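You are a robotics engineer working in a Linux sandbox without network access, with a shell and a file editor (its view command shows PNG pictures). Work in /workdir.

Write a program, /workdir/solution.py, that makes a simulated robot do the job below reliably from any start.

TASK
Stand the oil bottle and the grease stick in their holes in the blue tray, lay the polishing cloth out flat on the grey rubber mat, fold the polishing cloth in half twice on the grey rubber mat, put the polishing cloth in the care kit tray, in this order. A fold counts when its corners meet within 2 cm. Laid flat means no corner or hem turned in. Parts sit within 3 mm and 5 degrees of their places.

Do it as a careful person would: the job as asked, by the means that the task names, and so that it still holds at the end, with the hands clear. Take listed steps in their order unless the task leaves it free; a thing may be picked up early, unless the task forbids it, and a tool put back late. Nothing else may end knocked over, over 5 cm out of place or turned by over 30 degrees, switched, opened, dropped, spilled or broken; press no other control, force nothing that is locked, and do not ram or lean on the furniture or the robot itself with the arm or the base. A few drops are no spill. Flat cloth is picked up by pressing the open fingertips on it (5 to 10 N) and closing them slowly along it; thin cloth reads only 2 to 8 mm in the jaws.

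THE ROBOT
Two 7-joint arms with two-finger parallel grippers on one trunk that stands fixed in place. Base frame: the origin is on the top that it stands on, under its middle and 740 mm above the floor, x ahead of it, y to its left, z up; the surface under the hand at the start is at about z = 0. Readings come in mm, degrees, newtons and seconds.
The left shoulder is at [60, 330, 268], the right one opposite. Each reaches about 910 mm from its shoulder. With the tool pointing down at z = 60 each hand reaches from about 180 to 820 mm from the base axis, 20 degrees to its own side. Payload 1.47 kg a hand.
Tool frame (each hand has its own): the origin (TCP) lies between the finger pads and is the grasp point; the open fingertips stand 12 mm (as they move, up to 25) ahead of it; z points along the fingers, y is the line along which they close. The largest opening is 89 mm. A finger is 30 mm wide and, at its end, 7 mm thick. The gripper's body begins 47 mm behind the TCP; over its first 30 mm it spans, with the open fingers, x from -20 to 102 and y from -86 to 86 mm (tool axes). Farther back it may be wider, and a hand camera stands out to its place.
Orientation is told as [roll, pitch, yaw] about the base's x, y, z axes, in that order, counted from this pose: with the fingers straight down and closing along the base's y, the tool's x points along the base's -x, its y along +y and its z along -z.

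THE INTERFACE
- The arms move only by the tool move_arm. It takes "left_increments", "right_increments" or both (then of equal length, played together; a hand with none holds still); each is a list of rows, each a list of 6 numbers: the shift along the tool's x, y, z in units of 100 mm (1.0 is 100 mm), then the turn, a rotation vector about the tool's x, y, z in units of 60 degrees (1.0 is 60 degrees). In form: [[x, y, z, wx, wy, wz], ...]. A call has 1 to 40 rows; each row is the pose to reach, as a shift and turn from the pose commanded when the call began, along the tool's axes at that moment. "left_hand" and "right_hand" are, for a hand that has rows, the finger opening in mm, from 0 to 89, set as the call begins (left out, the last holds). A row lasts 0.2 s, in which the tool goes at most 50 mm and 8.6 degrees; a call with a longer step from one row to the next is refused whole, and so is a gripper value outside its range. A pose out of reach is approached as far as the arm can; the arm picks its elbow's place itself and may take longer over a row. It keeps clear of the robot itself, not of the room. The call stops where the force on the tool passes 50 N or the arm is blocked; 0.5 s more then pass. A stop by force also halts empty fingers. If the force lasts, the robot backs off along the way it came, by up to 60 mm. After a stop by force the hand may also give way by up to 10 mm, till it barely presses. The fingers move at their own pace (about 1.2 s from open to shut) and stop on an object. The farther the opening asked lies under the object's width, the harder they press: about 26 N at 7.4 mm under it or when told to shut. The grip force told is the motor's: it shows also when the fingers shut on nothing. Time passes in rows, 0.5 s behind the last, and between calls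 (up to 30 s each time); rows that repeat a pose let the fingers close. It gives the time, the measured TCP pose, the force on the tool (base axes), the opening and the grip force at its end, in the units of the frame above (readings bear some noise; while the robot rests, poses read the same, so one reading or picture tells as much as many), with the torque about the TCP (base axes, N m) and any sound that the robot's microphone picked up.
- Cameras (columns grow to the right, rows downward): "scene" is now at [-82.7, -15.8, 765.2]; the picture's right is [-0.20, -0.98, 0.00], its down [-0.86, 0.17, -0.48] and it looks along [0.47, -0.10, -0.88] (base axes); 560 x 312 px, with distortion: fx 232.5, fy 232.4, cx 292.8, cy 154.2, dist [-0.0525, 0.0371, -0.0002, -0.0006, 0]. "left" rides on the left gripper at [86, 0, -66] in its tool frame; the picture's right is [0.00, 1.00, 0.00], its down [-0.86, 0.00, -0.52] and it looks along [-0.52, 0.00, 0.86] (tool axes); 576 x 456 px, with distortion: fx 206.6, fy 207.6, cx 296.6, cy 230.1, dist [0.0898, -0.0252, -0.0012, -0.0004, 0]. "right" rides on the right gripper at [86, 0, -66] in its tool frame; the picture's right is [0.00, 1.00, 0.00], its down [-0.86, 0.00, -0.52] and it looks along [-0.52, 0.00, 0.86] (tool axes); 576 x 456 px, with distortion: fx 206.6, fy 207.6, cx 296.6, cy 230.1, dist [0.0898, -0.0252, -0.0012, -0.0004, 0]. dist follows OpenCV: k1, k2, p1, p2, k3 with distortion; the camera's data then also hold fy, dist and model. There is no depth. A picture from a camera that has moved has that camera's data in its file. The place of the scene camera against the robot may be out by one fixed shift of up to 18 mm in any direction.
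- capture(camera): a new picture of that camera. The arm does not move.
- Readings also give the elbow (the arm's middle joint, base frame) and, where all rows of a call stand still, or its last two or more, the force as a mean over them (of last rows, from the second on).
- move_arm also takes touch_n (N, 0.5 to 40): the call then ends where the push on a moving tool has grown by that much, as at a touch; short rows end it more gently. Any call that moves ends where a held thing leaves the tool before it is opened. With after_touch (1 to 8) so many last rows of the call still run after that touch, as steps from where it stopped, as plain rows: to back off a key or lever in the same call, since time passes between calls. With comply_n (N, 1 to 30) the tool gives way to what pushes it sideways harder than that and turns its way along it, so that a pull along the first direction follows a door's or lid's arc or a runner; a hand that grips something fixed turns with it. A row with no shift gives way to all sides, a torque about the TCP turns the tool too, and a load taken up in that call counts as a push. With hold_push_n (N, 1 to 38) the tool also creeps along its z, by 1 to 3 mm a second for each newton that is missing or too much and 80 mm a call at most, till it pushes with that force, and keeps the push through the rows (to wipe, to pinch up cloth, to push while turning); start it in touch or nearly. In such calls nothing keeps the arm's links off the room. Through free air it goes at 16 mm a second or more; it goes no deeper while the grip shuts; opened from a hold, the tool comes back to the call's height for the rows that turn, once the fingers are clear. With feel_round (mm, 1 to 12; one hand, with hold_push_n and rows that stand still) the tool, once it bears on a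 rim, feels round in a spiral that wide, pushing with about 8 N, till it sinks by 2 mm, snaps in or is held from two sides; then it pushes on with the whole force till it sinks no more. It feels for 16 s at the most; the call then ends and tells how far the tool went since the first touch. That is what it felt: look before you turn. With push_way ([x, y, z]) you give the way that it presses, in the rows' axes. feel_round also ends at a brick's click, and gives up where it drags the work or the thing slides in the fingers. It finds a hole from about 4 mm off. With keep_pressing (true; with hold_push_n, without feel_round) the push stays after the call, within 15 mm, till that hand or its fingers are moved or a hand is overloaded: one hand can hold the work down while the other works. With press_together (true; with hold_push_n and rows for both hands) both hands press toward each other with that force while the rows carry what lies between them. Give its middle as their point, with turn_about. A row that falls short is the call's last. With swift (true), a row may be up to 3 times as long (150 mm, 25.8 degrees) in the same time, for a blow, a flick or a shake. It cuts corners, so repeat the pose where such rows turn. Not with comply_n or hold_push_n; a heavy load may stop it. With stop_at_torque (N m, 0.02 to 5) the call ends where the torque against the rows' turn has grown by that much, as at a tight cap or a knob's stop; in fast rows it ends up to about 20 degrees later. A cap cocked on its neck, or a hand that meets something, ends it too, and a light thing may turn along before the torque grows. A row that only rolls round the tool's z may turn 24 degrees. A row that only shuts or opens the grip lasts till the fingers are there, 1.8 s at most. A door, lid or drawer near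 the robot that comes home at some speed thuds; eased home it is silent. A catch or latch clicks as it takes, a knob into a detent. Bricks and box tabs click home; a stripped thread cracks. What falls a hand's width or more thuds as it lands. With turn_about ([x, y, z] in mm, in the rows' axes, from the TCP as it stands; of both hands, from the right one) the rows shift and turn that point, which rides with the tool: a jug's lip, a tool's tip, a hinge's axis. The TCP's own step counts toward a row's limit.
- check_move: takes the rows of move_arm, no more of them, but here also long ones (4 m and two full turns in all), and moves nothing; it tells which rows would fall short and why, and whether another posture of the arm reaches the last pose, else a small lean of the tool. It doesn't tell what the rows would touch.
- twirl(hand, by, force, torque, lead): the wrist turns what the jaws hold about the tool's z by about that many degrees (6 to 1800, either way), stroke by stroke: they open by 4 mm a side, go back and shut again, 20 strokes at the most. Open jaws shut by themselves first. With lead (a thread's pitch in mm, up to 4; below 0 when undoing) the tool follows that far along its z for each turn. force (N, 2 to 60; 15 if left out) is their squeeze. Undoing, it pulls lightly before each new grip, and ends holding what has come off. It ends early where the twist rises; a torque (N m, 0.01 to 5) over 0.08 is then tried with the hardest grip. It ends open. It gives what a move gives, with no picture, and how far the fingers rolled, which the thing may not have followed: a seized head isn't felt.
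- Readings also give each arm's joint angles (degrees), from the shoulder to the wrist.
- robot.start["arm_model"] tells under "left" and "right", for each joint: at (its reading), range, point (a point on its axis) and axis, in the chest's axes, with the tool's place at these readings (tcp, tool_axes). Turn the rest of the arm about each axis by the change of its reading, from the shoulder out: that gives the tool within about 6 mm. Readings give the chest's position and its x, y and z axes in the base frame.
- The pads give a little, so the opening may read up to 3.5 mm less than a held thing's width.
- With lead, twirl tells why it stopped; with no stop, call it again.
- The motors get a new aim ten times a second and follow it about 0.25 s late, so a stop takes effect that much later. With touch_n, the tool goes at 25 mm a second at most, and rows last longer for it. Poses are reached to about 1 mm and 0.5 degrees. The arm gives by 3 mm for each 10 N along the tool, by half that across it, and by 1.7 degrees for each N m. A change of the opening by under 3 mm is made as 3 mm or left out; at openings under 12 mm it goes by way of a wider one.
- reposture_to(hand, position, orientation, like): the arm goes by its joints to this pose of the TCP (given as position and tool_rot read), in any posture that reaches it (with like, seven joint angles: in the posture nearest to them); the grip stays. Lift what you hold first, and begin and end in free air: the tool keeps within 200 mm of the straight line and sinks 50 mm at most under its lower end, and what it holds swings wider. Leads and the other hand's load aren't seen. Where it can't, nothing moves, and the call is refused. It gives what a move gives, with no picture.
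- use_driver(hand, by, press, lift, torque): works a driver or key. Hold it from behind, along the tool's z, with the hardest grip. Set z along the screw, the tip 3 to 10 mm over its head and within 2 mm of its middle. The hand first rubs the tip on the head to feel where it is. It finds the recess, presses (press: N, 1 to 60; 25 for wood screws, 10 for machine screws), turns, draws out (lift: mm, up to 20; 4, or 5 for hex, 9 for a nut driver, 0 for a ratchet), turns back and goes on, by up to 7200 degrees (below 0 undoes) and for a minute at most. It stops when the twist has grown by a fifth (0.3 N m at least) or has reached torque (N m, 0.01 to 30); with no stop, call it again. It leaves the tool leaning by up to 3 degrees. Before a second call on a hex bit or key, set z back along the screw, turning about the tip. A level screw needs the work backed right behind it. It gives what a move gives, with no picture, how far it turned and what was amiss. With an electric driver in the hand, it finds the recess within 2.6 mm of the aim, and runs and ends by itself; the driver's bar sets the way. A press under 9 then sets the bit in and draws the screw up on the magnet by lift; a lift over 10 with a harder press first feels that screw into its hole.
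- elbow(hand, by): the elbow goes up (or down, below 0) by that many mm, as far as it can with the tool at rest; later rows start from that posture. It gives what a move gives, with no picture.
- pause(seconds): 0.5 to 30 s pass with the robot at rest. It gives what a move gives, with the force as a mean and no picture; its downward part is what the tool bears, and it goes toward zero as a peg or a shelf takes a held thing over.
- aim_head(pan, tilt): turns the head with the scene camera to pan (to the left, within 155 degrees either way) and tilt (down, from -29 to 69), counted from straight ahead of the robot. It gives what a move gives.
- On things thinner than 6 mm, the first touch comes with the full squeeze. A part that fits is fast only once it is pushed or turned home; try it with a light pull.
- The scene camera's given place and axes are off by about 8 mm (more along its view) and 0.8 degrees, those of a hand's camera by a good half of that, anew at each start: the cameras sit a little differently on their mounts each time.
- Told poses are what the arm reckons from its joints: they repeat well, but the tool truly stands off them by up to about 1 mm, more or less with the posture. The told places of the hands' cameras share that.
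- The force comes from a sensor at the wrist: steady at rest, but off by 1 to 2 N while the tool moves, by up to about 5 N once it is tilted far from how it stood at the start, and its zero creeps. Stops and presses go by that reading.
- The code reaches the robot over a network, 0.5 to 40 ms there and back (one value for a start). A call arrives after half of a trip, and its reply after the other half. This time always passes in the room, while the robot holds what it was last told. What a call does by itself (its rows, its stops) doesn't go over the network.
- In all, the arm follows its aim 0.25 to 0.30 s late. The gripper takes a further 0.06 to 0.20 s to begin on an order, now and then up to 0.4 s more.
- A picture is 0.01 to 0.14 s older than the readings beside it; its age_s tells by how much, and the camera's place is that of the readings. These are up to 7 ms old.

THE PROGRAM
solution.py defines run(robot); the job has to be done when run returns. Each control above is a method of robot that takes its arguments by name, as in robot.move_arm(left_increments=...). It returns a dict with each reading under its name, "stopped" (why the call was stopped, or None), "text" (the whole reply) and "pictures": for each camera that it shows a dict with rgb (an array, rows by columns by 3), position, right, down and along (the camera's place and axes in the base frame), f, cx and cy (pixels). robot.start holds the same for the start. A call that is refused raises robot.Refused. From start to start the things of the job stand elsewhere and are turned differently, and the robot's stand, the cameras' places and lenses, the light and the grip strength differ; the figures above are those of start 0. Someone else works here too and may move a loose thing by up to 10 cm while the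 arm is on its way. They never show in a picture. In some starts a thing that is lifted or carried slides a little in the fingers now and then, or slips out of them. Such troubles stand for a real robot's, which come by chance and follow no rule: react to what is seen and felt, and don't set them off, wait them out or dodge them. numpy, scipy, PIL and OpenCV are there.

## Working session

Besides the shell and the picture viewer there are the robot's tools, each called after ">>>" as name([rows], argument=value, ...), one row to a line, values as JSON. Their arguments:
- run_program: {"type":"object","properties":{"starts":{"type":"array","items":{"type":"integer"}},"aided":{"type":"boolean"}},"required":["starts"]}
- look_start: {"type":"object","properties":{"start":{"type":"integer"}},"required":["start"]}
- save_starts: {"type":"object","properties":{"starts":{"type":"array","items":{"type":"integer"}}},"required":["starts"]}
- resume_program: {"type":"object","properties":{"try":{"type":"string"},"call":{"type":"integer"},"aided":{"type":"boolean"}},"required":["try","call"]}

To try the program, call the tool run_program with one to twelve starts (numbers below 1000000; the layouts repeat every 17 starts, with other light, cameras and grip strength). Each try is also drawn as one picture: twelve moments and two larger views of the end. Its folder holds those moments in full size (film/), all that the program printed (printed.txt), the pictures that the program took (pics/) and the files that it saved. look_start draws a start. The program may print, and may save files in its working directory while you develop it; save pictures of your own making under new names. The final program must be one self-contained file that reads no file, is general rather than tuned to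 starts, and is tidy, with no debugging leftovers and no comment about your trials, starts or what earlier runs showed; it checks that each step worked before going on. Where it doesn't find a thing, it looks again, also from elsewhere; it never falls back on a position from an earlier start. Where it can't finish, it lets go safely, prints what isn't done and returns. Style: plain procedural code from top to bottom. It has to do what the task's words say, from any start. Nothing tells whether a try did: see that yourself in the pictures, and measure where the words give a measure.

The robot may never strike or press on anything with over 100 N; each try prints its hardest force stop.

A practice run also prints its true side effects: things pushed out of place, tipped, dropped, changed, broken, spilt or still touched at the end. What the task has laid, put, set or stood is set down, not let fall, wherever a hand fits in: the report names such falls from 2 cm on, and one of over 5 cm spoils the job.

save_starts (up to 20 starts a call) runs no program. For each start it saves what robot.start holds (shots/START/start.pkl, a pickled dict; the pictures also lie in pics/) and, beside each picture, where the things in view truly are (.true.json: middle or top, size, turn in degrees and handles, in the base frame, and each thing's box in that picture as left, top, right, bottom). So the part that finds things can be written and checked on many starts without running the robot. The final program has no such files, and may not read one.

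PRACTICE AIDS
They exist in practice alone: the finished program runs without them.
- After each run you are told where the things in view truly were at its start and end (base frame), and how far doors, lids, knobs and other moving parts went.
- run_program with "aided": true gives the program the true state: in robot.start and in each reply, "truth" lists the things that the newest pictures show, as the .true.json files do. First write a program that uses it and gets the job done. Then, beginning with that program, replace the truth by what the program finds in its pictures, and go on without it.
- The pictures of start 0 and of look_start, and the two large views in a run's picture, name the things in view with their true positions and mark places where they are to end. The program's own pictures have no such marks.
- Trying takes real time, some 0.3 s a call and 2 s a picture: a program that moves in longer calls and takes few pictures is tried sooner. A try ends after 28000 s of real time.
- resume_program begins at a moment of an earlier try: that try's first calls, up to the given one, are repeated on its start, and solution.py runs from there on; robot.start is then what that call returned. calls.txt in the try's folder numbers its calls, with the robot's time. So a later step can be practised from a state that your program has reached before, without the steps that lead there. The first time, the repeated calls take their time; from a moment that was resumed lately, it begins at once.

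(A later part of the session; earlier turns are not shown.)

>>> run_program(starts=[37,38,39,40,41,42,43,44,45,49,50,52], aided=true)

```text
start 37: the program ran to its end; ended at 1003 s after 584 calls; force stops 0; side effects: none; picture: runs/089_start37/film.png
truly, at the start (base frame, mm): rail oil bottle middle [364.0, -288.0, 47.0], turned 104.0 degrees; grease stick middle [426.0, -323.0, 32.0], turned -8.0 degrees; polishing cloth middle [202.0, -149.0, 17.0], its own corners [[175.0, -255.0, 1.0], [129.0, -136.0, 1.0], [291.0, -80.0, 1.0], [338.0, -200.0, 1.0]], 34% lying open; grey rubber mat top [295.0, 200.0, 3.0], turned 90.0 degrees; care kit tray top [335.0, 550.0, 4.0], turned 90.0 degrees; care kit tray middle [305.0, 550.0, 15.0], turned 90.0 degrees
truly, at the end (base frame, mm): rail oil bottle middle [192.0, 483.0, 53.0], turned -124.0 degrees; grease stick middle [190.0, 618.0, 38.0], turned 138.0 degrees; polishing cloth middle [302.0, 221.0, 10.0], its own corners [[196.0, 323.0, 8.0], [134.0, 111.0, 12.0], [456.0, 85.0, 8.0], [413.0, 350.0, 24.0]], 63% lying open; grey rubber mat top [295.0, 200.0, 3.0], turned 90.0 degrees; care kit tray top [336.0, 551.0, 4.0], turned 90.0 degrees; care kit tray middle [306.0, 551.0, 15.0], turned 90.0 degrees; red tape gun middle [281.0, -764.0, 29.0], turned -170.0 degrees
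END C [[196,323,8],[134,111,12],[456,85,8],[413,350,24]] top 44 open 0.63 r [192 483  53] t0 g [190 618  38] t0 real 2841

start 38: the program ran to its end; ended at 874 s after 495 calls; force stops 0; side effects: none; picture: runs/089_start38/film.png
truly, at the start (base frame, mm): rail oil bottle middle [424.0, -268.0, 47.0], turned 171.0 degrees; grease stick middle [254.0, -351.0, 32.0], turned 160.0 degrees; polishing cloth middle [186.0, -189.0, 21.0], its own corners [[85.0, -235.0, 1.0], [143.0, -126.0, 1.0], [287.0, -209.0, 1.0], [264.0, -322.0, 1.0]], 32% lying open; grey rubber mat top [491.0, 4.0, 3.0], turned 45.0 degrees; care kit tray top [767.0, 223.0, 4.0], turned 45.0 degrees
truly, at the end (base frame, mm): rail oil bottle middle [616.0, 277.0, 53.0], turned -119.0 degrees; grease stick middle [712.0, 373.0, 38.0], turned 99.0 degrees; polishing cloth middle [491.0, 1.0, 5.0], its own corners [[482.0, 239.0, 4.0], [710.0, 4.0, 7.0], [480.0, -216.0, 4.0], [284.0, -23.0, 4.0]], 93% lying open; grey rubber mat top [491.0, 4.0, 3.0], turned 45.0 degrees; care kit tray top [767.0, 223.0, 4.0], turned 45.0 degrees; ball bearing middle [428.0, 582.0, 11.0], turned 51.0 degrees; spare bearing bin middle [445.0, 644.0, 35.0], turned 47.0 degrees; ball bearing middle [469.0, 623.0, 11.0], turned 52.0 degrees; ball bearing middle [423.0, 665.0, 11.0], turned 46.0 degrees; ball bearing middle [506.0, 668.0, 11.0], turned 43.0 degrees; ball bearing middle [462.0, 705.0, 11.0], turned 42.0 degrees
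END C [[482,239,4],[710,4,7],[480,-216,4],[284,-23,4]] top 25 open 0.93 r [616 277  53] t0 g [712 373  38] t0 real 2095

start 39: the program ran to its end; ended at 964 s after 552 calls; force stops 0; side effects: none; picture: runs/089_start39/film.png
truly, at the start (base frame, mm): rail oil bottle middle [328.0, -231.0, 47.0], turned 63.0 degrees; grease stick middle [249.0, -431.0, 32.0], turned 11.0 degrees; polishing cloth middle [151.0, -128.0, 20.0], its own corners [[69.0, -194.0, 1.0], [106.0, -78.0, 1.0], [282.0, -141.0, 6.0], [219.0, -255.0, 1.0]], 30% lying open; grey rubber mat top [421.0, 4.0, 3.0], turned 45.0 degrees; care kit tray top [696.0, 223.0, 4.0], turned 45.0 degrees; care kit tray middle [675.0, 244.0, 15.0], turned 45.0 degrees
truly, at the end (base frame, mm): rail oil bottle middle [547.0, 277.0, 53.0], turned 120.0 degrees; grease stick middle [641.0, 373.0, 38.0], turned 126.0 degrees; polishing cloth middle [426.0, -14.0, 5.0], its own corners [[191.0, -34.0, 11.0], [440.0, -234.0, 4.0], [664.0, 6.0, 10.0], [409.0, 210.0, 9.0]], 99% lying open; grey rubber mat top [421.0, 4.0, 3.0], turned 45.0 degrees; care kit tray top [696.0, 223.0, 4.0], turned 45.0 degrees; ball bearing middle [398.0, 623.0, 11.0], turned 52.0 degrees; spare bearing bin middle [375.0, 644.0, 35.0], turned 47.0 degrees; ball bearing middle [435.0, 668.0, 11.0], turned 43.0 degrees; ball bearing middle [353.0, 665.0, 11.0], turned 46.0 degrees; ball bearing middle [392.0, 705.0, 11.0], turned 42.0 degrees; care kit tray middle [675.0, 244.0, 15.0], turned 45.0 degrees
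END C [[191,-34,11],[440,-234,4],[664,6,10],[409,210,9]] top 17 open 0.99 r [547 277  53] t0 g [641 373  38] t0 real 2644

start 40: the program ran to its end; ended at 983 s after 547 calls; force stops 0; side effects: none; picture: runs/089_start40/film.png
truly, at the start (base frame, mm): rail oil bottle middle [393.0, -293.0, 47.0], turned 39.0 degrees; grease stick middle [324.0, -353.0, 32.0], turned 163.0 degrees; polishing cloth middle [208.0, -165.0, 19.0], its own corners [[120.0, -215.0, 1.0], [166.0, -111.0, 1.0], [317.0, -199.0, 1.0], [258.0, -293.0, 1.0]], 30% lying open; grey rubber mat top [491.0, 4.0, 3.0], turned 45.0 degrees; care kit tray top [767.0, 223.0, 4.0], turned 45.0 degrees; care kit tray middle [746.0, 244.0, 15.0], turned 45.0 degrees
truly, at the end (base frame, mm): rail oil bottle middle [616.0, 279.0, 53.0], turned 113.0 degrees; grease stick middle [712.0, 375.0, 38.0], turned -102.0 degrees; polishing cloth middle [771.0, 225.0, 8.0], its own corners [[660.0, 225.0, 23.0], [661.0, 219.0, 22.0], [659.0, 222.0, 10.0], [662.0, 226.0, 5.0]], 26% lying open; grey rubber mat top [491.0, 4.0, 3.0], turned 45.0 degrees; care kit tray top [766.0, 225.0, 4.0], turned 45.0 degrees; ball bearing middle [385.0, 620.0, 11.0], turned 52.0 degrees; spare bearing bin middle [445.0, 644.0, 35.0], turned 47.0 degrees; ball bearing middle [469.0, 623.0, 11.0], turned 52.0 degrees; ball bearing middle [423.0, 665.0, 11.0], turned 46.0 degrees; ball bearing middle [506.0, 668.0, 11.0], turned 43.0 degrees; ball bearing middle [462.0, 705.0, 11.0], turned 42.0 degrees
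END C [[660,225,23],[661,219,22],[659,222,10],[662,226,5]] top 23 open 0.26 r [616 279  53] t0 g [712 375  38] t0 real 2649

start 41: the program ran to its end; ended at 817 s after 447 calls; force stops 0; side effects: none; picture: runs/089_start41/film.png
truly, at the start (base frame, mm): rail oil bottle middle [389.0, -267.0, 47.0], turned 133.0 degrees; grease stick middle [273.0, -380.0, 32.0], turned -116.0 degrees; polishing cloth middle [200.0, -181.0, 23.0], its own corners [[94.0, -222.0, 1.0], [164.0, -114.0, 1.0], [308.0, -204.0, 1.0], [315.0, -289.0, 1.0]], 29% lying open; grey rubber mat top [491.0, 4.0, 3.0], turned 45.0 degrees; care kit tray top [767.0, 223.0, 4.0], turned 45.0 degrees
truly, at the end (base frame, mm): rail oil bottle middle [619.0, 276.0, 53.0], turned -159.0 degrees; grease stick middle [715.0, 373.0, 38.0], turned -15.0 degrees; polishing cloth middle [771.0, 221.0, 9.0], its own corners [[656.0, 222.0, 13.0], [657.0, 217.0, 14.0], [657.0, 214.0, 5.0], [670.0, 206.0, 5.0]], 26% lying open; grey rubber mat top [491.0, 4.0, 3.0], turned 45.0 degrees; care kit tray top [769.0, 223.0, 4.0], turned 45.0 degrees; ball bearing middle [385.0, 620.0, 11.0], turned 52.0 degrees; spare bearing bin middle [445.0, 644.0, 35.0], turned 47.0 degrees; ball bearing middle [469.0, 623.0, 11.0], turned 52.0 degrees; ball bearing middle [423.0, 665.0, 11.0], turned 46.0 degrees; ball bearing middle [506.0, 668.0, 11.0], turned 43.0 degrees; ball bearing middle [462.0, 705.0, 11.0], turned 42.0 degrees
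END C [[656,222,13],[657,217,14],[657,214,5],[670,206,5]] top 27 open 0.26 r [619 276  53] t0 g [715 373  38] t0 real 1933

start 42: the program ran to its end; ended at 1086 s after 605 calls; force stops 0; side effects: none; picture: runs/089_start42/film.png
truly, at the start (base frame, mm): rail oil bottle middle [296.0, -363.0, 47.0], turned -149.0 degrees; grease stick middle [366.0, -320.0, 32.0], turned -125.0 degrees; polishing cloth middle [203.0, -164.0, 20.0], its own corners [[122.0, -221.0, 1.0], [141.0, -112.0, 1.0], [316.0, -171.0, 1.0], [338.0, -253.0, 1.0]], 29% lying open; grey rubber mat top [491.0, 4.0, 3.0], turned 45.0 degrees; care kit tray top [767.0, 223.0, 4.0], turned 45.0 degrees
truly, at the end (base frame, mm): rail oil bottle middle [614.0, 278.0, 53.0], turned -57.0 degrees; grease stick middle [710.0, 375.0, 38.0], turned -26.0 degrees; polishing cloth middle [489.0, -37.0, 9.0], its own corners [[405.0, 15.0, 6.0], [412.0, 21.0, 4.0], [399.0, 44.0, 4.0], [395.0, 42.0, 4.0]], 28% lying open; grey rubber mat top [491.0, 4.0, 3.0], turned 45.0 degrees; care kit tray top [765.0, 224.0, 4.0], turned 45.0 degrees; ball bearing middle [385.0, 620.0, 11.0], turned 52.0 degrees; spare bearing bin middle [445.0, 644.0, 35.0], turned 47.0 degrees; ball bearing middle [469.0, 623.0, 11.0], turned 52.0 degrees; ball bearing middle [423.0, 665.0, 11.0], turned 46.0 degrees; ball bearing middle [506.0, 668.0, 11.0], turned 43.0 degrees; ball bearing middle [462.0, 705.0, 11.0], turned 42.0 degrees
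END C [[405,15,6],[412,21,4],[399,44,4],[395,42,4]] top 35 open 0.28 r [614 278  53] t0 g [710 375  38] t0 real 2940

start 43: the program ran to its end; ended at 928 s after 533 calls; force stops 0; side effects: none; picture: runs/089_start43/film.png
truly, at the start (base frame, mm): rail oil bottle middle [381.0, -262.0, 47.0], turned 49.0 degrees; grease stick middle [341.0, -375.0, 32.0], turned 75.0 degrees; polishing cloth middle [222.0, -111.0, 23.0], its own corners [[154.0, -186.0, 1.0], [157.0, -67.0, 1.0], [311.0, -87.0, 4.0], [229.0, -199.0, 4.0]], 29% lying open; grey rubber mat top [491.0, 4.0, 3.0], turned 45.0 degrees; care kit tray top [767.0, 223.0, 4.0], turned 45.0 degrees
truly, at the end (base frame, mm): rail oil bottle middle [616.0, 277.0, 53.0], turned 112.0 degrees; grease stick middle [712.0, 374.0, 38.0], turned 167.0 degrees; polishing cloth middle [504.0, 4.0, 4.0], its own corners [[507.0, -231.0, 4.0], [269.0, 4.0, 11.0], [509.0, 238.0, 9.0], [723.0, 4.0, 4.0]], 100% lying open; grey rubber mat top [491.0, 4.0, 3.0], turned 45.0 degrees; care kit tray top [767.0, 224.0, 4.0], turned 45.0 degrees; spare bearing bin middle [445.0, 644.0, 35.0], turned 47.0 degrees; ball bearing middle [469.0, 623.0, 11.0], turned 52.0 degrees; ball bearing middle [423.0, 665.0, 11.0], turned 46.0 degrees; ball bearing middle [506.0, 668.0, 11.0], turned 43.0 degrees; ball bearing middle [462.0, 705.0, 11.0], turned 42.0 degrees
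END C [[507,-231,4],[269,4,11],[509,238,9],[723,4,4]] top 14 open 1.00 r [616 277  53] t0 g [712 374  38] t0 real 2129

start 44: the program ran to its end; ended at 1014 s after 564 calls; force stops 0; side effects: none; picture: runs/089_start44/film.png
truly, at the start (base frame, mm): rail oil bottle middle [284.0, -412.0, 47.0], turned 117.0 degrees; grease stick middle [319.0, -365.0, 32.0], turned -125.0 degrees; polishing cloth middle [210.0, -163.0, 17.0], its own corners [[133.0, -238.0, 1.0], [137.0, -117.0, 1.0], [326.0, -133.0, 3.0], [357.0, -206.0, 1.0]], 31% lying open; grey rubber mat top [491.0, 4.0, 3.0], turned 45.0 degrees; care kit tray top [767.0, 223.0, 4.0], turned 45.0 degrees; care kit tray middle [746.0, 244.0, 15.0], turned 45.0 degrees
truly, at the end (base frame, mm): rail oil bottle middle [617.0, 277.0, 53.0], turned -148.0 degrees; grease stick middle [712.0, 374.0, 38.0], turned -34.0 degrees; polishing cloth middle [777.0, 224.0, 9.0], its own corners [[660.0, 209.0, 11.0], [668.0, 205.0, 11.0], [673.0, 212.0, 5.0], [666.0, 206.0, 14.0]], 26% lying open; grey rubber mat top [491.0, 4.0, 3.0], turned 45.0 degrees; care kit tray top [767.0, 223.0, 4.0], turned 45.0 degrees; spare bearing bin middle [445.0, 644.0, 35.0], turned 47.0 degrees; ball bearing middle [469.0, 623.0, 11.0], turned 52.0 degrees; ball bearing middle [423.0, 665.0, 11.0], turned 46.0 degrees; ball bearing middle [506.0, 668.0, 11.0], turned 43.0 degrees; ball bearing middle [462.0, 705.0, 11.0], turned 42.0 degrees
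END C [[660,209,11],[668,205,11],[673,212,5],[666,206,14]] top 35 open 0.26 r [617 277  53] t0 g [712 374  38] t0 real 2560

start 45: the program ran to its end; ended at 955 s after 554 calls; force stops 0; side effects: none; picture: runs/089_start45/film.png
truly, at the start (base frame, mm): rail oil bottle middle [264.0, -402.0, 47.0], turned -178.0 degrees; grease stick middle [375.0, -309.0, 32.0], turned 38.0 degrees; polishing cloth middle [234.0, -154.0, 18.0], its own corners [[162.0, -225.0, 1.0], [171.0, -105.0, 2.0], [330.0, -138.0, 4.0], [355.0, -232.0, 1.0]], 28% lying open; grey rubber mat top [491.0, 4.0, 3.0], turned 45.0 degrees; care kit tray top [767.0, 223.0, 4.0], turned 45.0 degrees; care kit tray middle [746.0, 244.0, 15.0], turned 45.0 degrees
truly, at the end (base frame, mm): rail oil bottle middle [619.0, 276.0, 53.0], turned -87.0 degrees; grease stick middle [715.0, 372.0, 38.0], turned 119.0 degrees; polishing cloth middle [505.0, -7.0, 4.0], its own corners [[506.0, 230.0, 10.0], [270.0, 0.0, 4.0], [505.0, -245.0, 7.0], [727.0, -9.0, 24.0]], 99% lying open; grey rubber mat top [491.0, 4.0, 3.0], turned 45.0 degrees; care kit tray top [769.0, 222.0, 4.0], turned 45.0 degrees; ball bearing middle [428.0, 582.0, 11.0], turned 51.0 degrees; ball bearing middle [385.0, 620.0, 11.0], turned 52.0 degrees; spare bearing bin middle [445.0, 644.0, 35.0], turned 47.0 degrees; ball bearing middle [469.0, 623.0, 11.0], turned 52.0 degrees; ball bearing middle [423.0, 665.0, 11.0], turned 46.0 degrees; ball bearing middle [506.0, 668.0, 11.0], turned 43.0 degrees; ball bearing middle [462.0, 705.0, 11.0], turned 42.0 degrees
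END C [[506,230,10],[270,0,4],[505,-245,7],[727,-9,24]] top 24 open 0.99 r [619 276  53] t0 g [715 372  38] t0 real 2487

start 49: the program ran to its end; ended at 1120 s after 609 calls; force stops 0; side effects: none; picture: runs/089_start49/film.png
truly, at the start (base frame, mm): rail oil bottle middle [336.0, -303.0, 47.0], turned 12.0 degrees; grease stick middle [272.0, -375.0, 32.0], turned 173.0 degrees; polishing cloth middle [125.0, -162.0, 17.0], its own corners [[20.0, -184.0, 1.0], [87.0, -81.0, 1.0], [232.0, -181.0, 1.0], [237.0, -277.0, 2.0]], 30% lying open; grey rubber mat top [421.0, 4.0, 3.0], turned 45.0 degrees; care kit tray top [696.0, 223.0, 4.0], turned 45.0 degrees
truly, at the end (base frame, mm): rail oil bottle middle [546.0, 276.0, 53.0], turned 85.0 degrees; grease stick middle [641.0, 373.0, 38.0], turned -80.0 degrees; polishing cloth middle [700.0, 227.0, 10.0], its own corners [[594.0, 227.0, 7.0], [592.0, 208.0, 5.0], [591.0, 210.0, 18.0], [588.0, 217.0, 19.0]], 25% lying open; grey rubber mat top [421.0, 4.0, 3.0], turned 45.0 degrees; care kit tray top [697.0, 223.0, 4.0], turned 45.0 degrees; ball bearing middle [398.0, 623.0, 11.0], turned 52.0 degrees; spare bearing bin middle [375.0, 644.0, 35.0], turned 47.0 degrees; ball bearing middle [314.0, 620.0, 11.0], turned 52.0 degrees; ball bearing middle [435.0, 668.0, 11.0], turned 43.0 degrees; ball bearing middle [353.0, 665.0, 11.0], turned 46.0 degrees; ball bearing middle [392.0, 705.0, 11.0], turned 42.0 degrees; care kit tray middle [675.0, 244.0, 15.0], turned 45.0 degrees
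END C [[594,227,7],[592,208,5],[591,210,18],[588,217,19]] top 34 open 0.25 r [546 276  53] t0 g [641 373  38] t0 real 2729

start 50: the program ran to its end; ended at 1059 s after 573 calls; force stops 0; side effects: none; picture: runs/089_start50/film.png
truly, at the start (base frame, mm): rail oil bottle middle [310.0, -296.0, 47.0], turned -97.0 degrees; grease stick middle [271.0, -350.0, 32.0], turned 58.0 degrees; polishing cloth middle [114.0, -156.0, 19.0], its own corners [[46.0, -236.0, 1.0], [29.0, -123.0, 3.0], [211.0, -136.0, 1.0], [266.0, -220.0, 1.0]], 29% lying open; grey rubber mat top [421.0, 4.0, 3.0], turned 45.0 degrees; care kit tray top [696.0, 223.0, 4.0], turned 45.0 degrees; care kit tray middle [675.0, 244.0, 15.0], turned 45.0 degrees
truly, at the end (base frame, mm): rail oil bottle middle [549.0, 276.0, 53.0], turned -23.0 degrees; grease stick middle [645.0, 372.0, 38.0], turned 155.0 degrees; polishing cloth middle [694.0, 218.0, 8.0], its own corners [[581.0, 224.0, 11.0], [582.0, 224.0, 9.0], [584.0, 217.0, 15.0], [583.0, 209.0, 11.0]], 26% lying open; grey rubber mat top [421.0, 4.0, 3.0], turned 45.0 degrees; care kit tray top [699.0, 222.0, 4.0], turned 45.0 degrees; ball bearing middle [398.0, 623.0, 11.0], turned 52.0 degrees; spare bearing bin middle [375.0, 644.0, 35.0], turned 47.0 degrees; ball bearing middle [314.0, 620.0, 11.0], turned 52.0 degrees; ball bearing middle [435.0, 668.0, 11.0], turned 43.0 degrees; ball bearing middle [353.0, 665.0, 11.0], turned 46.0 degrees; ball bearing middle [392.0, 705.0, 11.0], turned 42.0 degrees; care kit tray middle [678.0, 243.0, 15.0], turned 45.0 degrees
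END C [[581,224,11],[582,224,9],[584,217,15],[583,209,11]] top 28 open 0.26 r [549 276  53] t0 g [645 372  38] t0 real 2700

start 52: the program ran to its end; ended at 1041 s after 573 calls; force stops 0; side effects: none; picture: runs/089_start52/film.png
truly, at the start (base frame, mm): rail oil bottle middle [341.0, -310.0, 47.0], turned 86.0 degrees; grease stick middle [238.0, -353.0, 32.0], turned 35.0 degrees; polishing cloth middle [94.0, -140.0, 21.0], its own corners [[26.0, -224.0, 1.0], [30.0, -101.0, 3.0], [213.0, -136.0, 1.0], [172.0, -257.0, 1.0]], 29% lying open; grey rubber mat top [421.0, 4.0, 3.0], turned 45.0 degrees; care kit tray top [696.0, 223.0, 4.0], turned 45.0 degrees; care kit tray middle [675.0, 244.0, 15.0], turned 45.0 degrees
truly, at the end (base frame, mm): rail oil bottle middle [546.0, 278.0, 53.0], turned 165.0 degrees; grease stick middle [641.0, 375.0, 38.0], turned 135.0 degrees; polishing cloth middle [695.0, 224.0, 8.0], its own corners [[579.0, 225.0, 7.0], [586.0, 226.0, 20.0], [586.0, 225.0, 5.0], [582.0, 223.0, 6.0]], 26% lying open; grey rubber mat top [421.0, 4.0, 3.0], turned 45.0 degrees; care kit tray top [696.0, 224.0, 4.0], turned 45.0 degrees; ball bearing middle [398.0, 623.0, 11.0], turned 52.0 degrees; spare bearing bin middle [375.0, 644.0, 35.0], turned 47.0 degrees; ball bearing middle [314.0, 620.0, 11.0], turned 52.0 degrees; ball bearing middle [435.0, 668.0, 11.0], turned 43.0 degrees; ball bearing middle [353.0, 665.0, 11.0], turned 46.0 degrees; ball bearing middle [392.0, 705.0, 11.0], turned 42.0 degrees; care kit tray middle [675.0, 245.0, 15.0], turned 45.0 degrees
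END C [[579,225,7],[586,226,20],[586,225,5],[582,223,6]] top 20 open 0.26 r [546 278  53] t0 g [641 375  38] t0 real 2663
```

```bash
cd /workdir; wc -l src/p*.py; for s in runs/089_start*; do echo == $s; grep "^# \(FOLD1\|FOLD2\|STROKED\|DRAWN\|STOWED\|pinched\|FLAT sides\|TOP\)\|#c LAG\|#c BOT\|#c REJECT\|#c gap\|^Trouble" $s/log.txt | sed 's/ C \[\[.*//' | cut -c1-130; done
```

```text
  403 src/p0_head.py
  504 src/p1_sight.py
  195 src/p2_parts.py
  508 src/p3_cloth.py
  318 src/p4_fold.py
   47 src/p5_run.py
 1975 total
== runs/089_start37
Trouble: the fingertips met nothing to press on
Trouble: the right hand lost its hold
== runs/089_start38
Trouble: the left hand lost its hold
Trouble: the left hand fell short of its aim
# FLAT sides [334. 334. 332. 337.] z [4. 7. 7. 4.] t497
# FOLD1 T-B (  8 out  -1) zB11 zT13 | T-B (  1 out  -2) zB 4 zT 5 t545
# FOLD2 r35 ( -5  -2 z 5) (  0   3 z 7) (  5  -1 z13) ( -4   6 z18) max 15 t597
#c LAG[11,0]~[9,0]
#c BOT[14,9]~[10,8]
# STROKED [[-13.0, -0.0]] ( -6  -2 z 4) ( -1   3 z 6) (  8  -0 z12) (  6   4 z19) max 20 t639
#c LAG[2,1]~[2,0]
# pinched g7.6 ( -9  -2 z 4) ( -0   2 z 5) ( 10  -1 z12) (  8   3 z16) max 21 t668
#c gap6.1
# DRAWN 56 ( -2  -3 z 6) ( -0   2 z 8) (  3   1 z15) (  2   4 z19) max 15 t678
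#c LAG[0,0]~[1,0]
# STOWED ( -2  -3 z 6) ( -0   2 z 8) (  3   1 z15) (  2   4 z19) max 15 t683
Trouble: redo
Trouble: the left hand fell short of its aim
# TOP PINCHED t703
== runs/089_start39
# FLAT sides [331. 333. 335. 336.] z [6. 4. 5. 8.] t434
# FOLD1 T-B (  9 out  -7) zB 4 zT 7 | T-B (  4 out   5) zB 7 zT10 t473
# FOLD2 r42 ( -5  -5 z 4) (  2  -2 z 4) (  2   7 z 4) ( -6 -13 z13) max 23 t521
#c LAG[9,28]~[9,20]
#c BOT[11,10]~[8,12]
# STROKED [[-9.0, 25.0]] ( -4 -14 z 4) (  3  -3 z 4) (  1  17 z 4) ( -4  -1 z13) max 31 t558
#c LAG[15,17]~[7,18]
#c REJECT16
Trouble: the cloth does not lie as it should
# TOP PINCHED t618
== runs/089_start40
Trouble: the left hand lost its hold
# FLAT sides [335. 337. 332. 332.] z [ 8.  4.  8. 10.] t792
# FOLD1 T-B (  6 out  -2) zB11 zT14 | T-B (  2 out  -3) zB 4 zT13 t836
# FOLD2 r35 ( -9   2 z 4) (  4   1 z 6) (  4  -3 z20) ( -7   4 z17) max 21 t886
#c LAG[12,0]~[11,0]
#c BOT[16,5]~[13,7]
# STROKED [[-14.0, 0.0]] (-10   2 z 4) (  3   0 z 6) (  6  -2 z16) (  0   3 z17) max 20 t926
#c LAG[0,3]~[6,0]
# pinched g4.3 (-11   2 z 4) (  4   0 z 6) (  7  -2 z16) (  1   3 z17) max 22 t964
#c gap4.1
# DRAWN 56 ( -4   2 z 5) (  1   1 z10) (  2  -3 z22) ( -1   2 z23) max 18 t973
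#c LAG[0,2]~[4,0]
# STOWED ( -4   2 z 5) (  1   1 z10) (  2  -3 z22) ( -1   2 z23) max 18 t979
== runs/089_start41
Trouble: the left hand lost its hold
# FLAT sides [336. 335. 335. 334.] z [4. 4. 4. 4.] t599
# FOLD1 T-B (  8 out  -2) zB10 zT10 | T-B (  1 out  -0) zB 5 zT 6 t645
# FOLD2 r42 ( -3  -8 z 4) (  2   5 z 4) (  2   2 z14) ( -4  -2 z14) max 15 t694
#c LAG[10,7]~[6,7]
#c BOT[13,5]~[5,13]
# STROKED [[-12.0, 5.0]] ( -4  -8 z 4) (  1   5 z 4) (  2   3 z13) ( -1   4 z14) max 16 t731
#c LAG[5,2]~[3,1]
# pinched g7.6 (-11  -7 z 5) (  1   4 z 4) (  9   4 z 8) (  7   5 z 9) max 23 t787
#c gap4.8
# DRAWN 59 ( -2 -11 z 5) (  2   4 z 5) ( -0   6 z14) ( -3  11 z13) max 23 t798
#c LAG[5,0]~[5,0]
# STOWED ( -2 -11 z 5) (  2   4 z 5) ( -0   6 z14) ( -3  11 z13) max 23 t813
== runs/089_start42
# FLAT sides [333. 333. 334. 337.] z [6. 4. 4. 4.] t416
# FOLD1 T-B (  1 out  -5) zB 4 zT 5 | T-B (  6 out   1) zB 6 zT 7 t463
# FOLD2 r35 ( -5  -4 z 4) (  2  -2 z 5) (  3   6 z 5) ( -6  -4 z 9) max 14 t513
#c LAG[10,9]~[9,10]
#c BOT[13,13]~[8,10]
# STROKED [[-12.0, 7.0]] ( -6  -4 z 4) (  2  -2 z 5) (  5   7 z 5) (  3   1 z 8) max 16 t553
#c LAG[2,4]~[2,6]
# pinched g6.0 (-11  -3 z 4) (  2  -3 z 4) (  8   6 z 4) (  6  -1 z 7) max 21 t588
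#c gap5.2
# DRAWN 56 ( -4  -1 z 5) (  1  -2 z 5) (  3   3 z 6) ( -1  -2 z 9) max 8 t598
#c LAG[0,2]~[4,6]
# STOWED ( -4  -1 z 5) (  1  -2 z 5) (  3   3 z 6) ( -1  -2 z 9) max 8 t604
Trouble: redo
# TOP PINCHED t622
# FLAT sides [334. 332. 332. 331.] z [ 9. 12.  4.  4.] t932
# FOLD1 T-B (  5 out  -6) zB 9 zT 6 | T-B ( -1 out   2) zB 4 zT16 t978
# FOLD2 r35 ( -7  -5 z 4) ( -0 -11 z 6) (  8  16 z 8) ( -4  22 z 4) max 33 t1031
#c LAG[10,0]~[12,0]
#c BOT[18,2]~[15,33]
# STROKED [[-11.0, -0.0]] ( -8  -5 z 4) ( -1 -11 z 6) (  9  16 z 4) (  5  18 z 4) max 30 t1071
#c LAG[0,0]~[4,0]
Trouble: the cloth does not lie as it should
== runs/089_start43
# FLAT sides [335. 333. 334. 329.] z [ 6. 10.  7. 10.] t540
# FOLD1 T-B (  2 out  -9) zB 4 zT12 | T-B (  4 out   5) zB 4 zT19 t586
# FOLD2 r35 ( -8  -2 z 4) (  3  -2 z10) (  5   4 z11) ( -8  -8 z17) max 19 t636
#c LAG[16,12]~[13,12]
#c BOT[12,8]~[13,6]
# STROKED [[-18.0, 9.0]] ( -8  -3 z 4) (  3  -2 z 8) (  6   4 z 9) (  4  -2 z19) max 19 t676
#c LAG[3,0]~[2,6]
# pinched g6.8 (-10  -3 z 4) (  3  -2 z 9) (  6   4 z10) (  4  -3 z19) max 21 t713
#c gap4.4
# DRAWN 59 ( -5  -1 z 5) (  1  -1 z11) (  4   2 z12) (  1  -7 z19) max 17 t724
#c LAG[0,9]~[3,9]
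# STOWED ( -5  -1 z 5) (  1  -1 z11) (  4   2 z12) (  1  -7 z19) max 17 t729
Trouble: redo
# TOP PINCHED t747
== runs/089_start44
# FLAT sides [336. 334. 333. 331.] z [4. 9. 5. 4.] t379
# FOLD1 T-B (  4 out   7) zB 5 zT 6 | T-B (  3 out  -7) zB 4 zT11 t422
# FOLD2 r35 (-12   4 z 4) (  6   2 z 6) (  6  -6 z13) ( -3  -2 z14) max 22 t472
#c LAG[12,3]~[9,6]
#c BOT[17,7]~[18,11]
# STROKED [[-14.0, 2.0]] (-16   5 z 4) (  2   3 z 5) ( 14  -8 z10) (  6  -3 z11) max 33 t514
#c LAG[8,5]~[8,9]
# pinched g4.8 (-16   5 z 4) (  2   3 z 5) ( 15  -8 z 8) (  7  -3 z12) max 34 t551
#c gap3.9
# DRAWN 56 (-15   5 z 5) (  4   2 z 6) ( 11  -7 z 9) (  3  -3 z15) max 29 t560
#c LAG[11,2]~[9,7]
# STOWED (-15   5 z 5) (  4   2 z 6) ( 11  -7 z 9) (  3  -3 z15) max 29 t566
Trouble: redo
Trouble: the left hand fell short of its aim
# TOP PINCHED t588
Trouble: the left hand fell short of its aim
# FLAT sides [335. 335. 332. 338.] z [ 7. 10.  4.  4.] t829
# FOLD1 T-B (  2 out  -2) zB 4 zT 5 | T-B (  7 out   2) zB 4 zT 9 t869
# FOLD2 r35 ( -7  -4 z 4) (  1  -3 z11) (  5   7 z14) ( -2 -10 z14) max 19 t918
#c LAG[12,16]~[7,17]
#c BOT[12,10]~[12,11]
# STROKED [[-14.0, 14.0]] ( -7  -5 z 4) (  2  -3 z 9) (  6   7 z10) (  5   1 z12) max 19 t958
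#c LAG[2,3]~[1,6]
# pinched g8.1 (-11  -3 z 4) (  3  -3 z 7) (  7   6 z 7) (  5   1 z10) max 20 t994
#c gap4.4
# DRAWN 59 ( -7  -2 z 5) (  2  -3 z11) (  5   5 z11) (  3  -1 z14) max 15 t1005
#c LAG[0,5]~[1,7]
# STOWED ( -7  -2 z 5) (  2  -3 z11) (  5   5 z11) (  3  -1 z14) max 15 t1010
== runs/089_start45
# FLAT sides [333. 332. 338. 330.] z [14.  4.  5.  4.] t420
# FOLD1 T-B (  4 out   8) zB 5 zT 8 | T-B (  6 out  -9) zB 4 zT 4 t468
# FOLD2 r42 ( -3 -12 z 4) (  1   8 z 7) (  2   4 z11) ( -4  -7 z12) max 21 t518
#c LAG[8,16]~[6,15]
#c BOT[10,6]~[5,20]
# STROKED [[-10.0, 14.0]] ( -3 -13 z 4) (  1   7 z 6) (  3   5 z10) ( -2   5 z10) max 20 t555
#c LAG[6,3]~[5,2]
# pinched g11.5 ( -4 -13 z 4) (  0   7 z 6) (  3   5 z10) ( -2   6 z11) max 20 t608
#c gap10.4
# DRAWN 59 ( -4 -12 z 5) (  2   7 z 8) (  2   5 z13) (-17  13 z11) max 29 t618
#c LAG[19,0]~[20,0]
# STOWED ( -4 -12 z 5) (  2   7 z 8) (  2   5 z13) (-17  13 z11) max 29 t625
Trouble: redo
Trouble: the left hand fell short of its aim
# TOP PINCHED t647
== runs/089_start49
Trouble: the right hand lost its hold
Trouble: the left hand lost its hold
Trouble: the cloth is no longer where it was
# FLAT sides [335. 337. 332. 335.] z [4. 4. 4. 4.] t418
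# FOLD1 T-B (  4 out   1) zB 6 zT 8 | T-B (  0 out  -4) zB 8 zT 9 t464
# FOLD2 r42 (-11  -2 z 6) (  6   1 z 4) (  4   2 z16) ( -2  -6 z 9) max 18 t512
#c LAG[10,10]~[8,8]
#c BOT[14,7]~[17,4]
# STROKED [[-12.0, 7.0]] (-11  -3 z 6) (  6  -0 z 4) (  6   4 z11) (  4   1 z12) max 19 t547
#c LAG[6,1]~[2,3]
# pinched g11.6 (-12  -3 z 6) (  6  -0 z 4) (  7   4 z10) (  7   2 z11) max 21 t599
#c gap11.2
# DRAWN 59 ( -1  -3 z 5) (  2   0 z 6) ( -0   2 z15) ( -5   4 z15) max 12 t608
#c LAG[6,0]~[6,0]
# STOWED ( -1  -3 z 5) (  2   0 z 6) ( -0   2 z15) ( -5   4 z15) max 12 t614
Trouble: redo
# TOP PINCHED t630
# FLAT sides [334. 332. 330. 332.] z [4. 4. 4. 4.] t926
# FOLD1 T-B (  5 out   2) zB 9 zT10 | T-B (  5 out  -1) zB 7 zT 6 t966
# FOLD2 r42 (-12   6 z 7) (  6  -2 z 4) (  6  -3 z20) ( -8  -2 z16) max 24 t1014
#c LAG[14,19]~[14,8]
#c BOT[16,5]~[18,9]
# STROKED [[-15.0, 17.0]] (-13   5 z 6) (  6  -2 z 4) (  6  -3 z17) ( -1  11 z14) max 23 t1049
#c LAG[8,0]~[7,0]
# pinched g4.8 (-13   5 z 6) (  7  -3 z 4) (  7  -3 z17) ( -1   8 z16) max 24 t1101
#c gap4.4
# DRAWN 56 (-10   7 z 7) (  5  -5 z 5) (  4  -3 z18) (  2   4 z19) max 20 t1111
#c LAG[0,0]~[4,2]
# STOWED (-10   7 z 7) (  5  -5 z 5) (  4  -3 z18) (  2   4 z19) max 20 t1116
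== runs/089_start50
# FLAT sides [333. 334. 337. 330.] z [16.  4.  6.  4.] t376
# FOLD1 T-B (  4 out   2) zB 5 zT15 | T-B (  3 out  -7) zB 4 zT 4 t419
# FOLD2 r35 (-10   1 z 6) (  6   1 z 8) (  5  -1 z18) ( -2 -10 z17) max 19 t468
#c LAG[10,15]~[8,11]
#c BOT[12,7]~[16,2]
# STROKED [[-12.0, 13.0]] (-11   0 z 5) (  5   0 z 5) (  5  -1 z15) (  1   0 z21) max 20 t496
#c LAG[8,0]~[4,0]
# pinched g5.6 (-14   0 z 5) (  7  -1 z 4) (  8   0 z11) (  4   1 z18) max 23 t548
#c gap3.6
# DRAWN 56 (-12   2 z 5) (  6  -0 z 6) (  6  -2 z18) ( -9   5 z19) max 23 t557
#c LAG[15,0]~[16,0]
# STOWED (-12   2 z 5) (  6  -0 z 6) (  6  -2 z18) ( -9   5 z19) max 23 t563
Trouble: redo
# TOP PINCHED t578
# FLAT sides [334. 330. 337. 329.] z [7. 4. 7. 4.] t866
# FOLD1 T-B (  6 out  -1) zB 7 zT11 | T-B (  3 out   1) zB 4 zT 6 t908
# FOLD2 r42 (-11   5 z 7) (  2   6 z10) ( 10 -11 z12) (  3  -8 z14) max 27 t957
#c LAG[8,16]~[7,14]
#c BOT[12,19]~[21,17]
#c REJECT19
# STROKED [[-10.0, 14.0]] (-12   4 z 6) (  2   5 z 9) ( 10 -10 z12) (  5  -1 z17) max 27 t992
#c LAG[8,6]~[5,6]
# pinched g7.6 (-13   4 z 5) (  2   6 z 6) ( 12 -10 z10) (  8  -2 z15) max 29 t1041
#c gap6.9
# DRAWN 59 ( -4   4 z 9) ( -3   4 z11) (  6  -8 z12) ( -0  -3 z15) max 15 t1050
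#c LAG[7,7]~[6,7]
# STOWED ( -4   4 z 9) ( -3   4 z11) (  6  -8 z11) ( -0  -3 z15) max 15 t1056
== runs/089_start52
# FLAT sides [325. 336. 338. 330.] z [10. 14.  4.  6.] t457
# FOLD1 T-B (  2 out   6) zB 4 zT 9 | T-B (  3 out  -3) zB 4 zT 6 t505
# FOLD2 r42 ( -8   1 z 4) (  2  -1 z 5) (  5  -1 z 6) ( -3   3 z16) max 13 t551
#c LAG[10,0]~[8,0]
#c BOT[14,7]~[13,4]
# STROKED [[-12.0, -0.0]] ( -9   2 z 4) (  2   0 z 5) (  6  -2 z 5) (  4   2 z14) max 16 t585
#c LAG[1,0]~[2,0]
# pinched g6.9 ( -9   2 z 4) (  2   0 z 5) (  7  -2 z 5) (  5   1 z13) max 17 t635
#c gap6.0
# DRAWN 56 ( -3   1 z 5) (  1  -0 z 7) (  2  -1 z 8) ( -0   1 z16) max 11 t644
#c LAG[0,0]~[3,0]
# STOWED ( -3   1 z 5) (  1  -0 z 7) (  2  -1 z 8) ( -0   1 z16) max 11 t650
Trouble: redo
# TOP PINCHED t666
# FLAT sides [335. 332. 334. 321.] z [ 7. 13.  8.  4.] t842
# FOLD1 T-B (  4 out  -7) zB 4 zT15 | T-B (  2 out   4) zB 7 zT 9 t889
# FOLD2 r42 ( -7  -3 z 4) (  4  -2 z 4) (  4   5 z 4) (-18   5 z20) max 28 t936
#c LAG[20,4]~[22,0]
#c BOT[16,13]~[11,8]
#c REJECT19
# STROKED [[-22.0, 2.0]] (-10  -3 z 4) (  2  -2 z 4) (  7   5 z 4) (  2   3 z19) max 20 t970
#c LAG[0,0]~[5,2]
# pinched g5.2 (-10  -3 z 4) (  3  -2 z 4) (  8   5 z 4) (  4   3 z19) max 21 t1023
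#c gap4.8
# DRAWN 59 ( -3  -2 z 5) (  1  -1 z 6) (  2   3 z 7) ( -4  -1 z20) max 15 t1032
#c LAG[0,0]~[6,4]
# STOWED ( -3  -2 z 5) (  1  -1 z 6) (  2   3 z 7) ( -4  -1 z20) max 15 t1038
```

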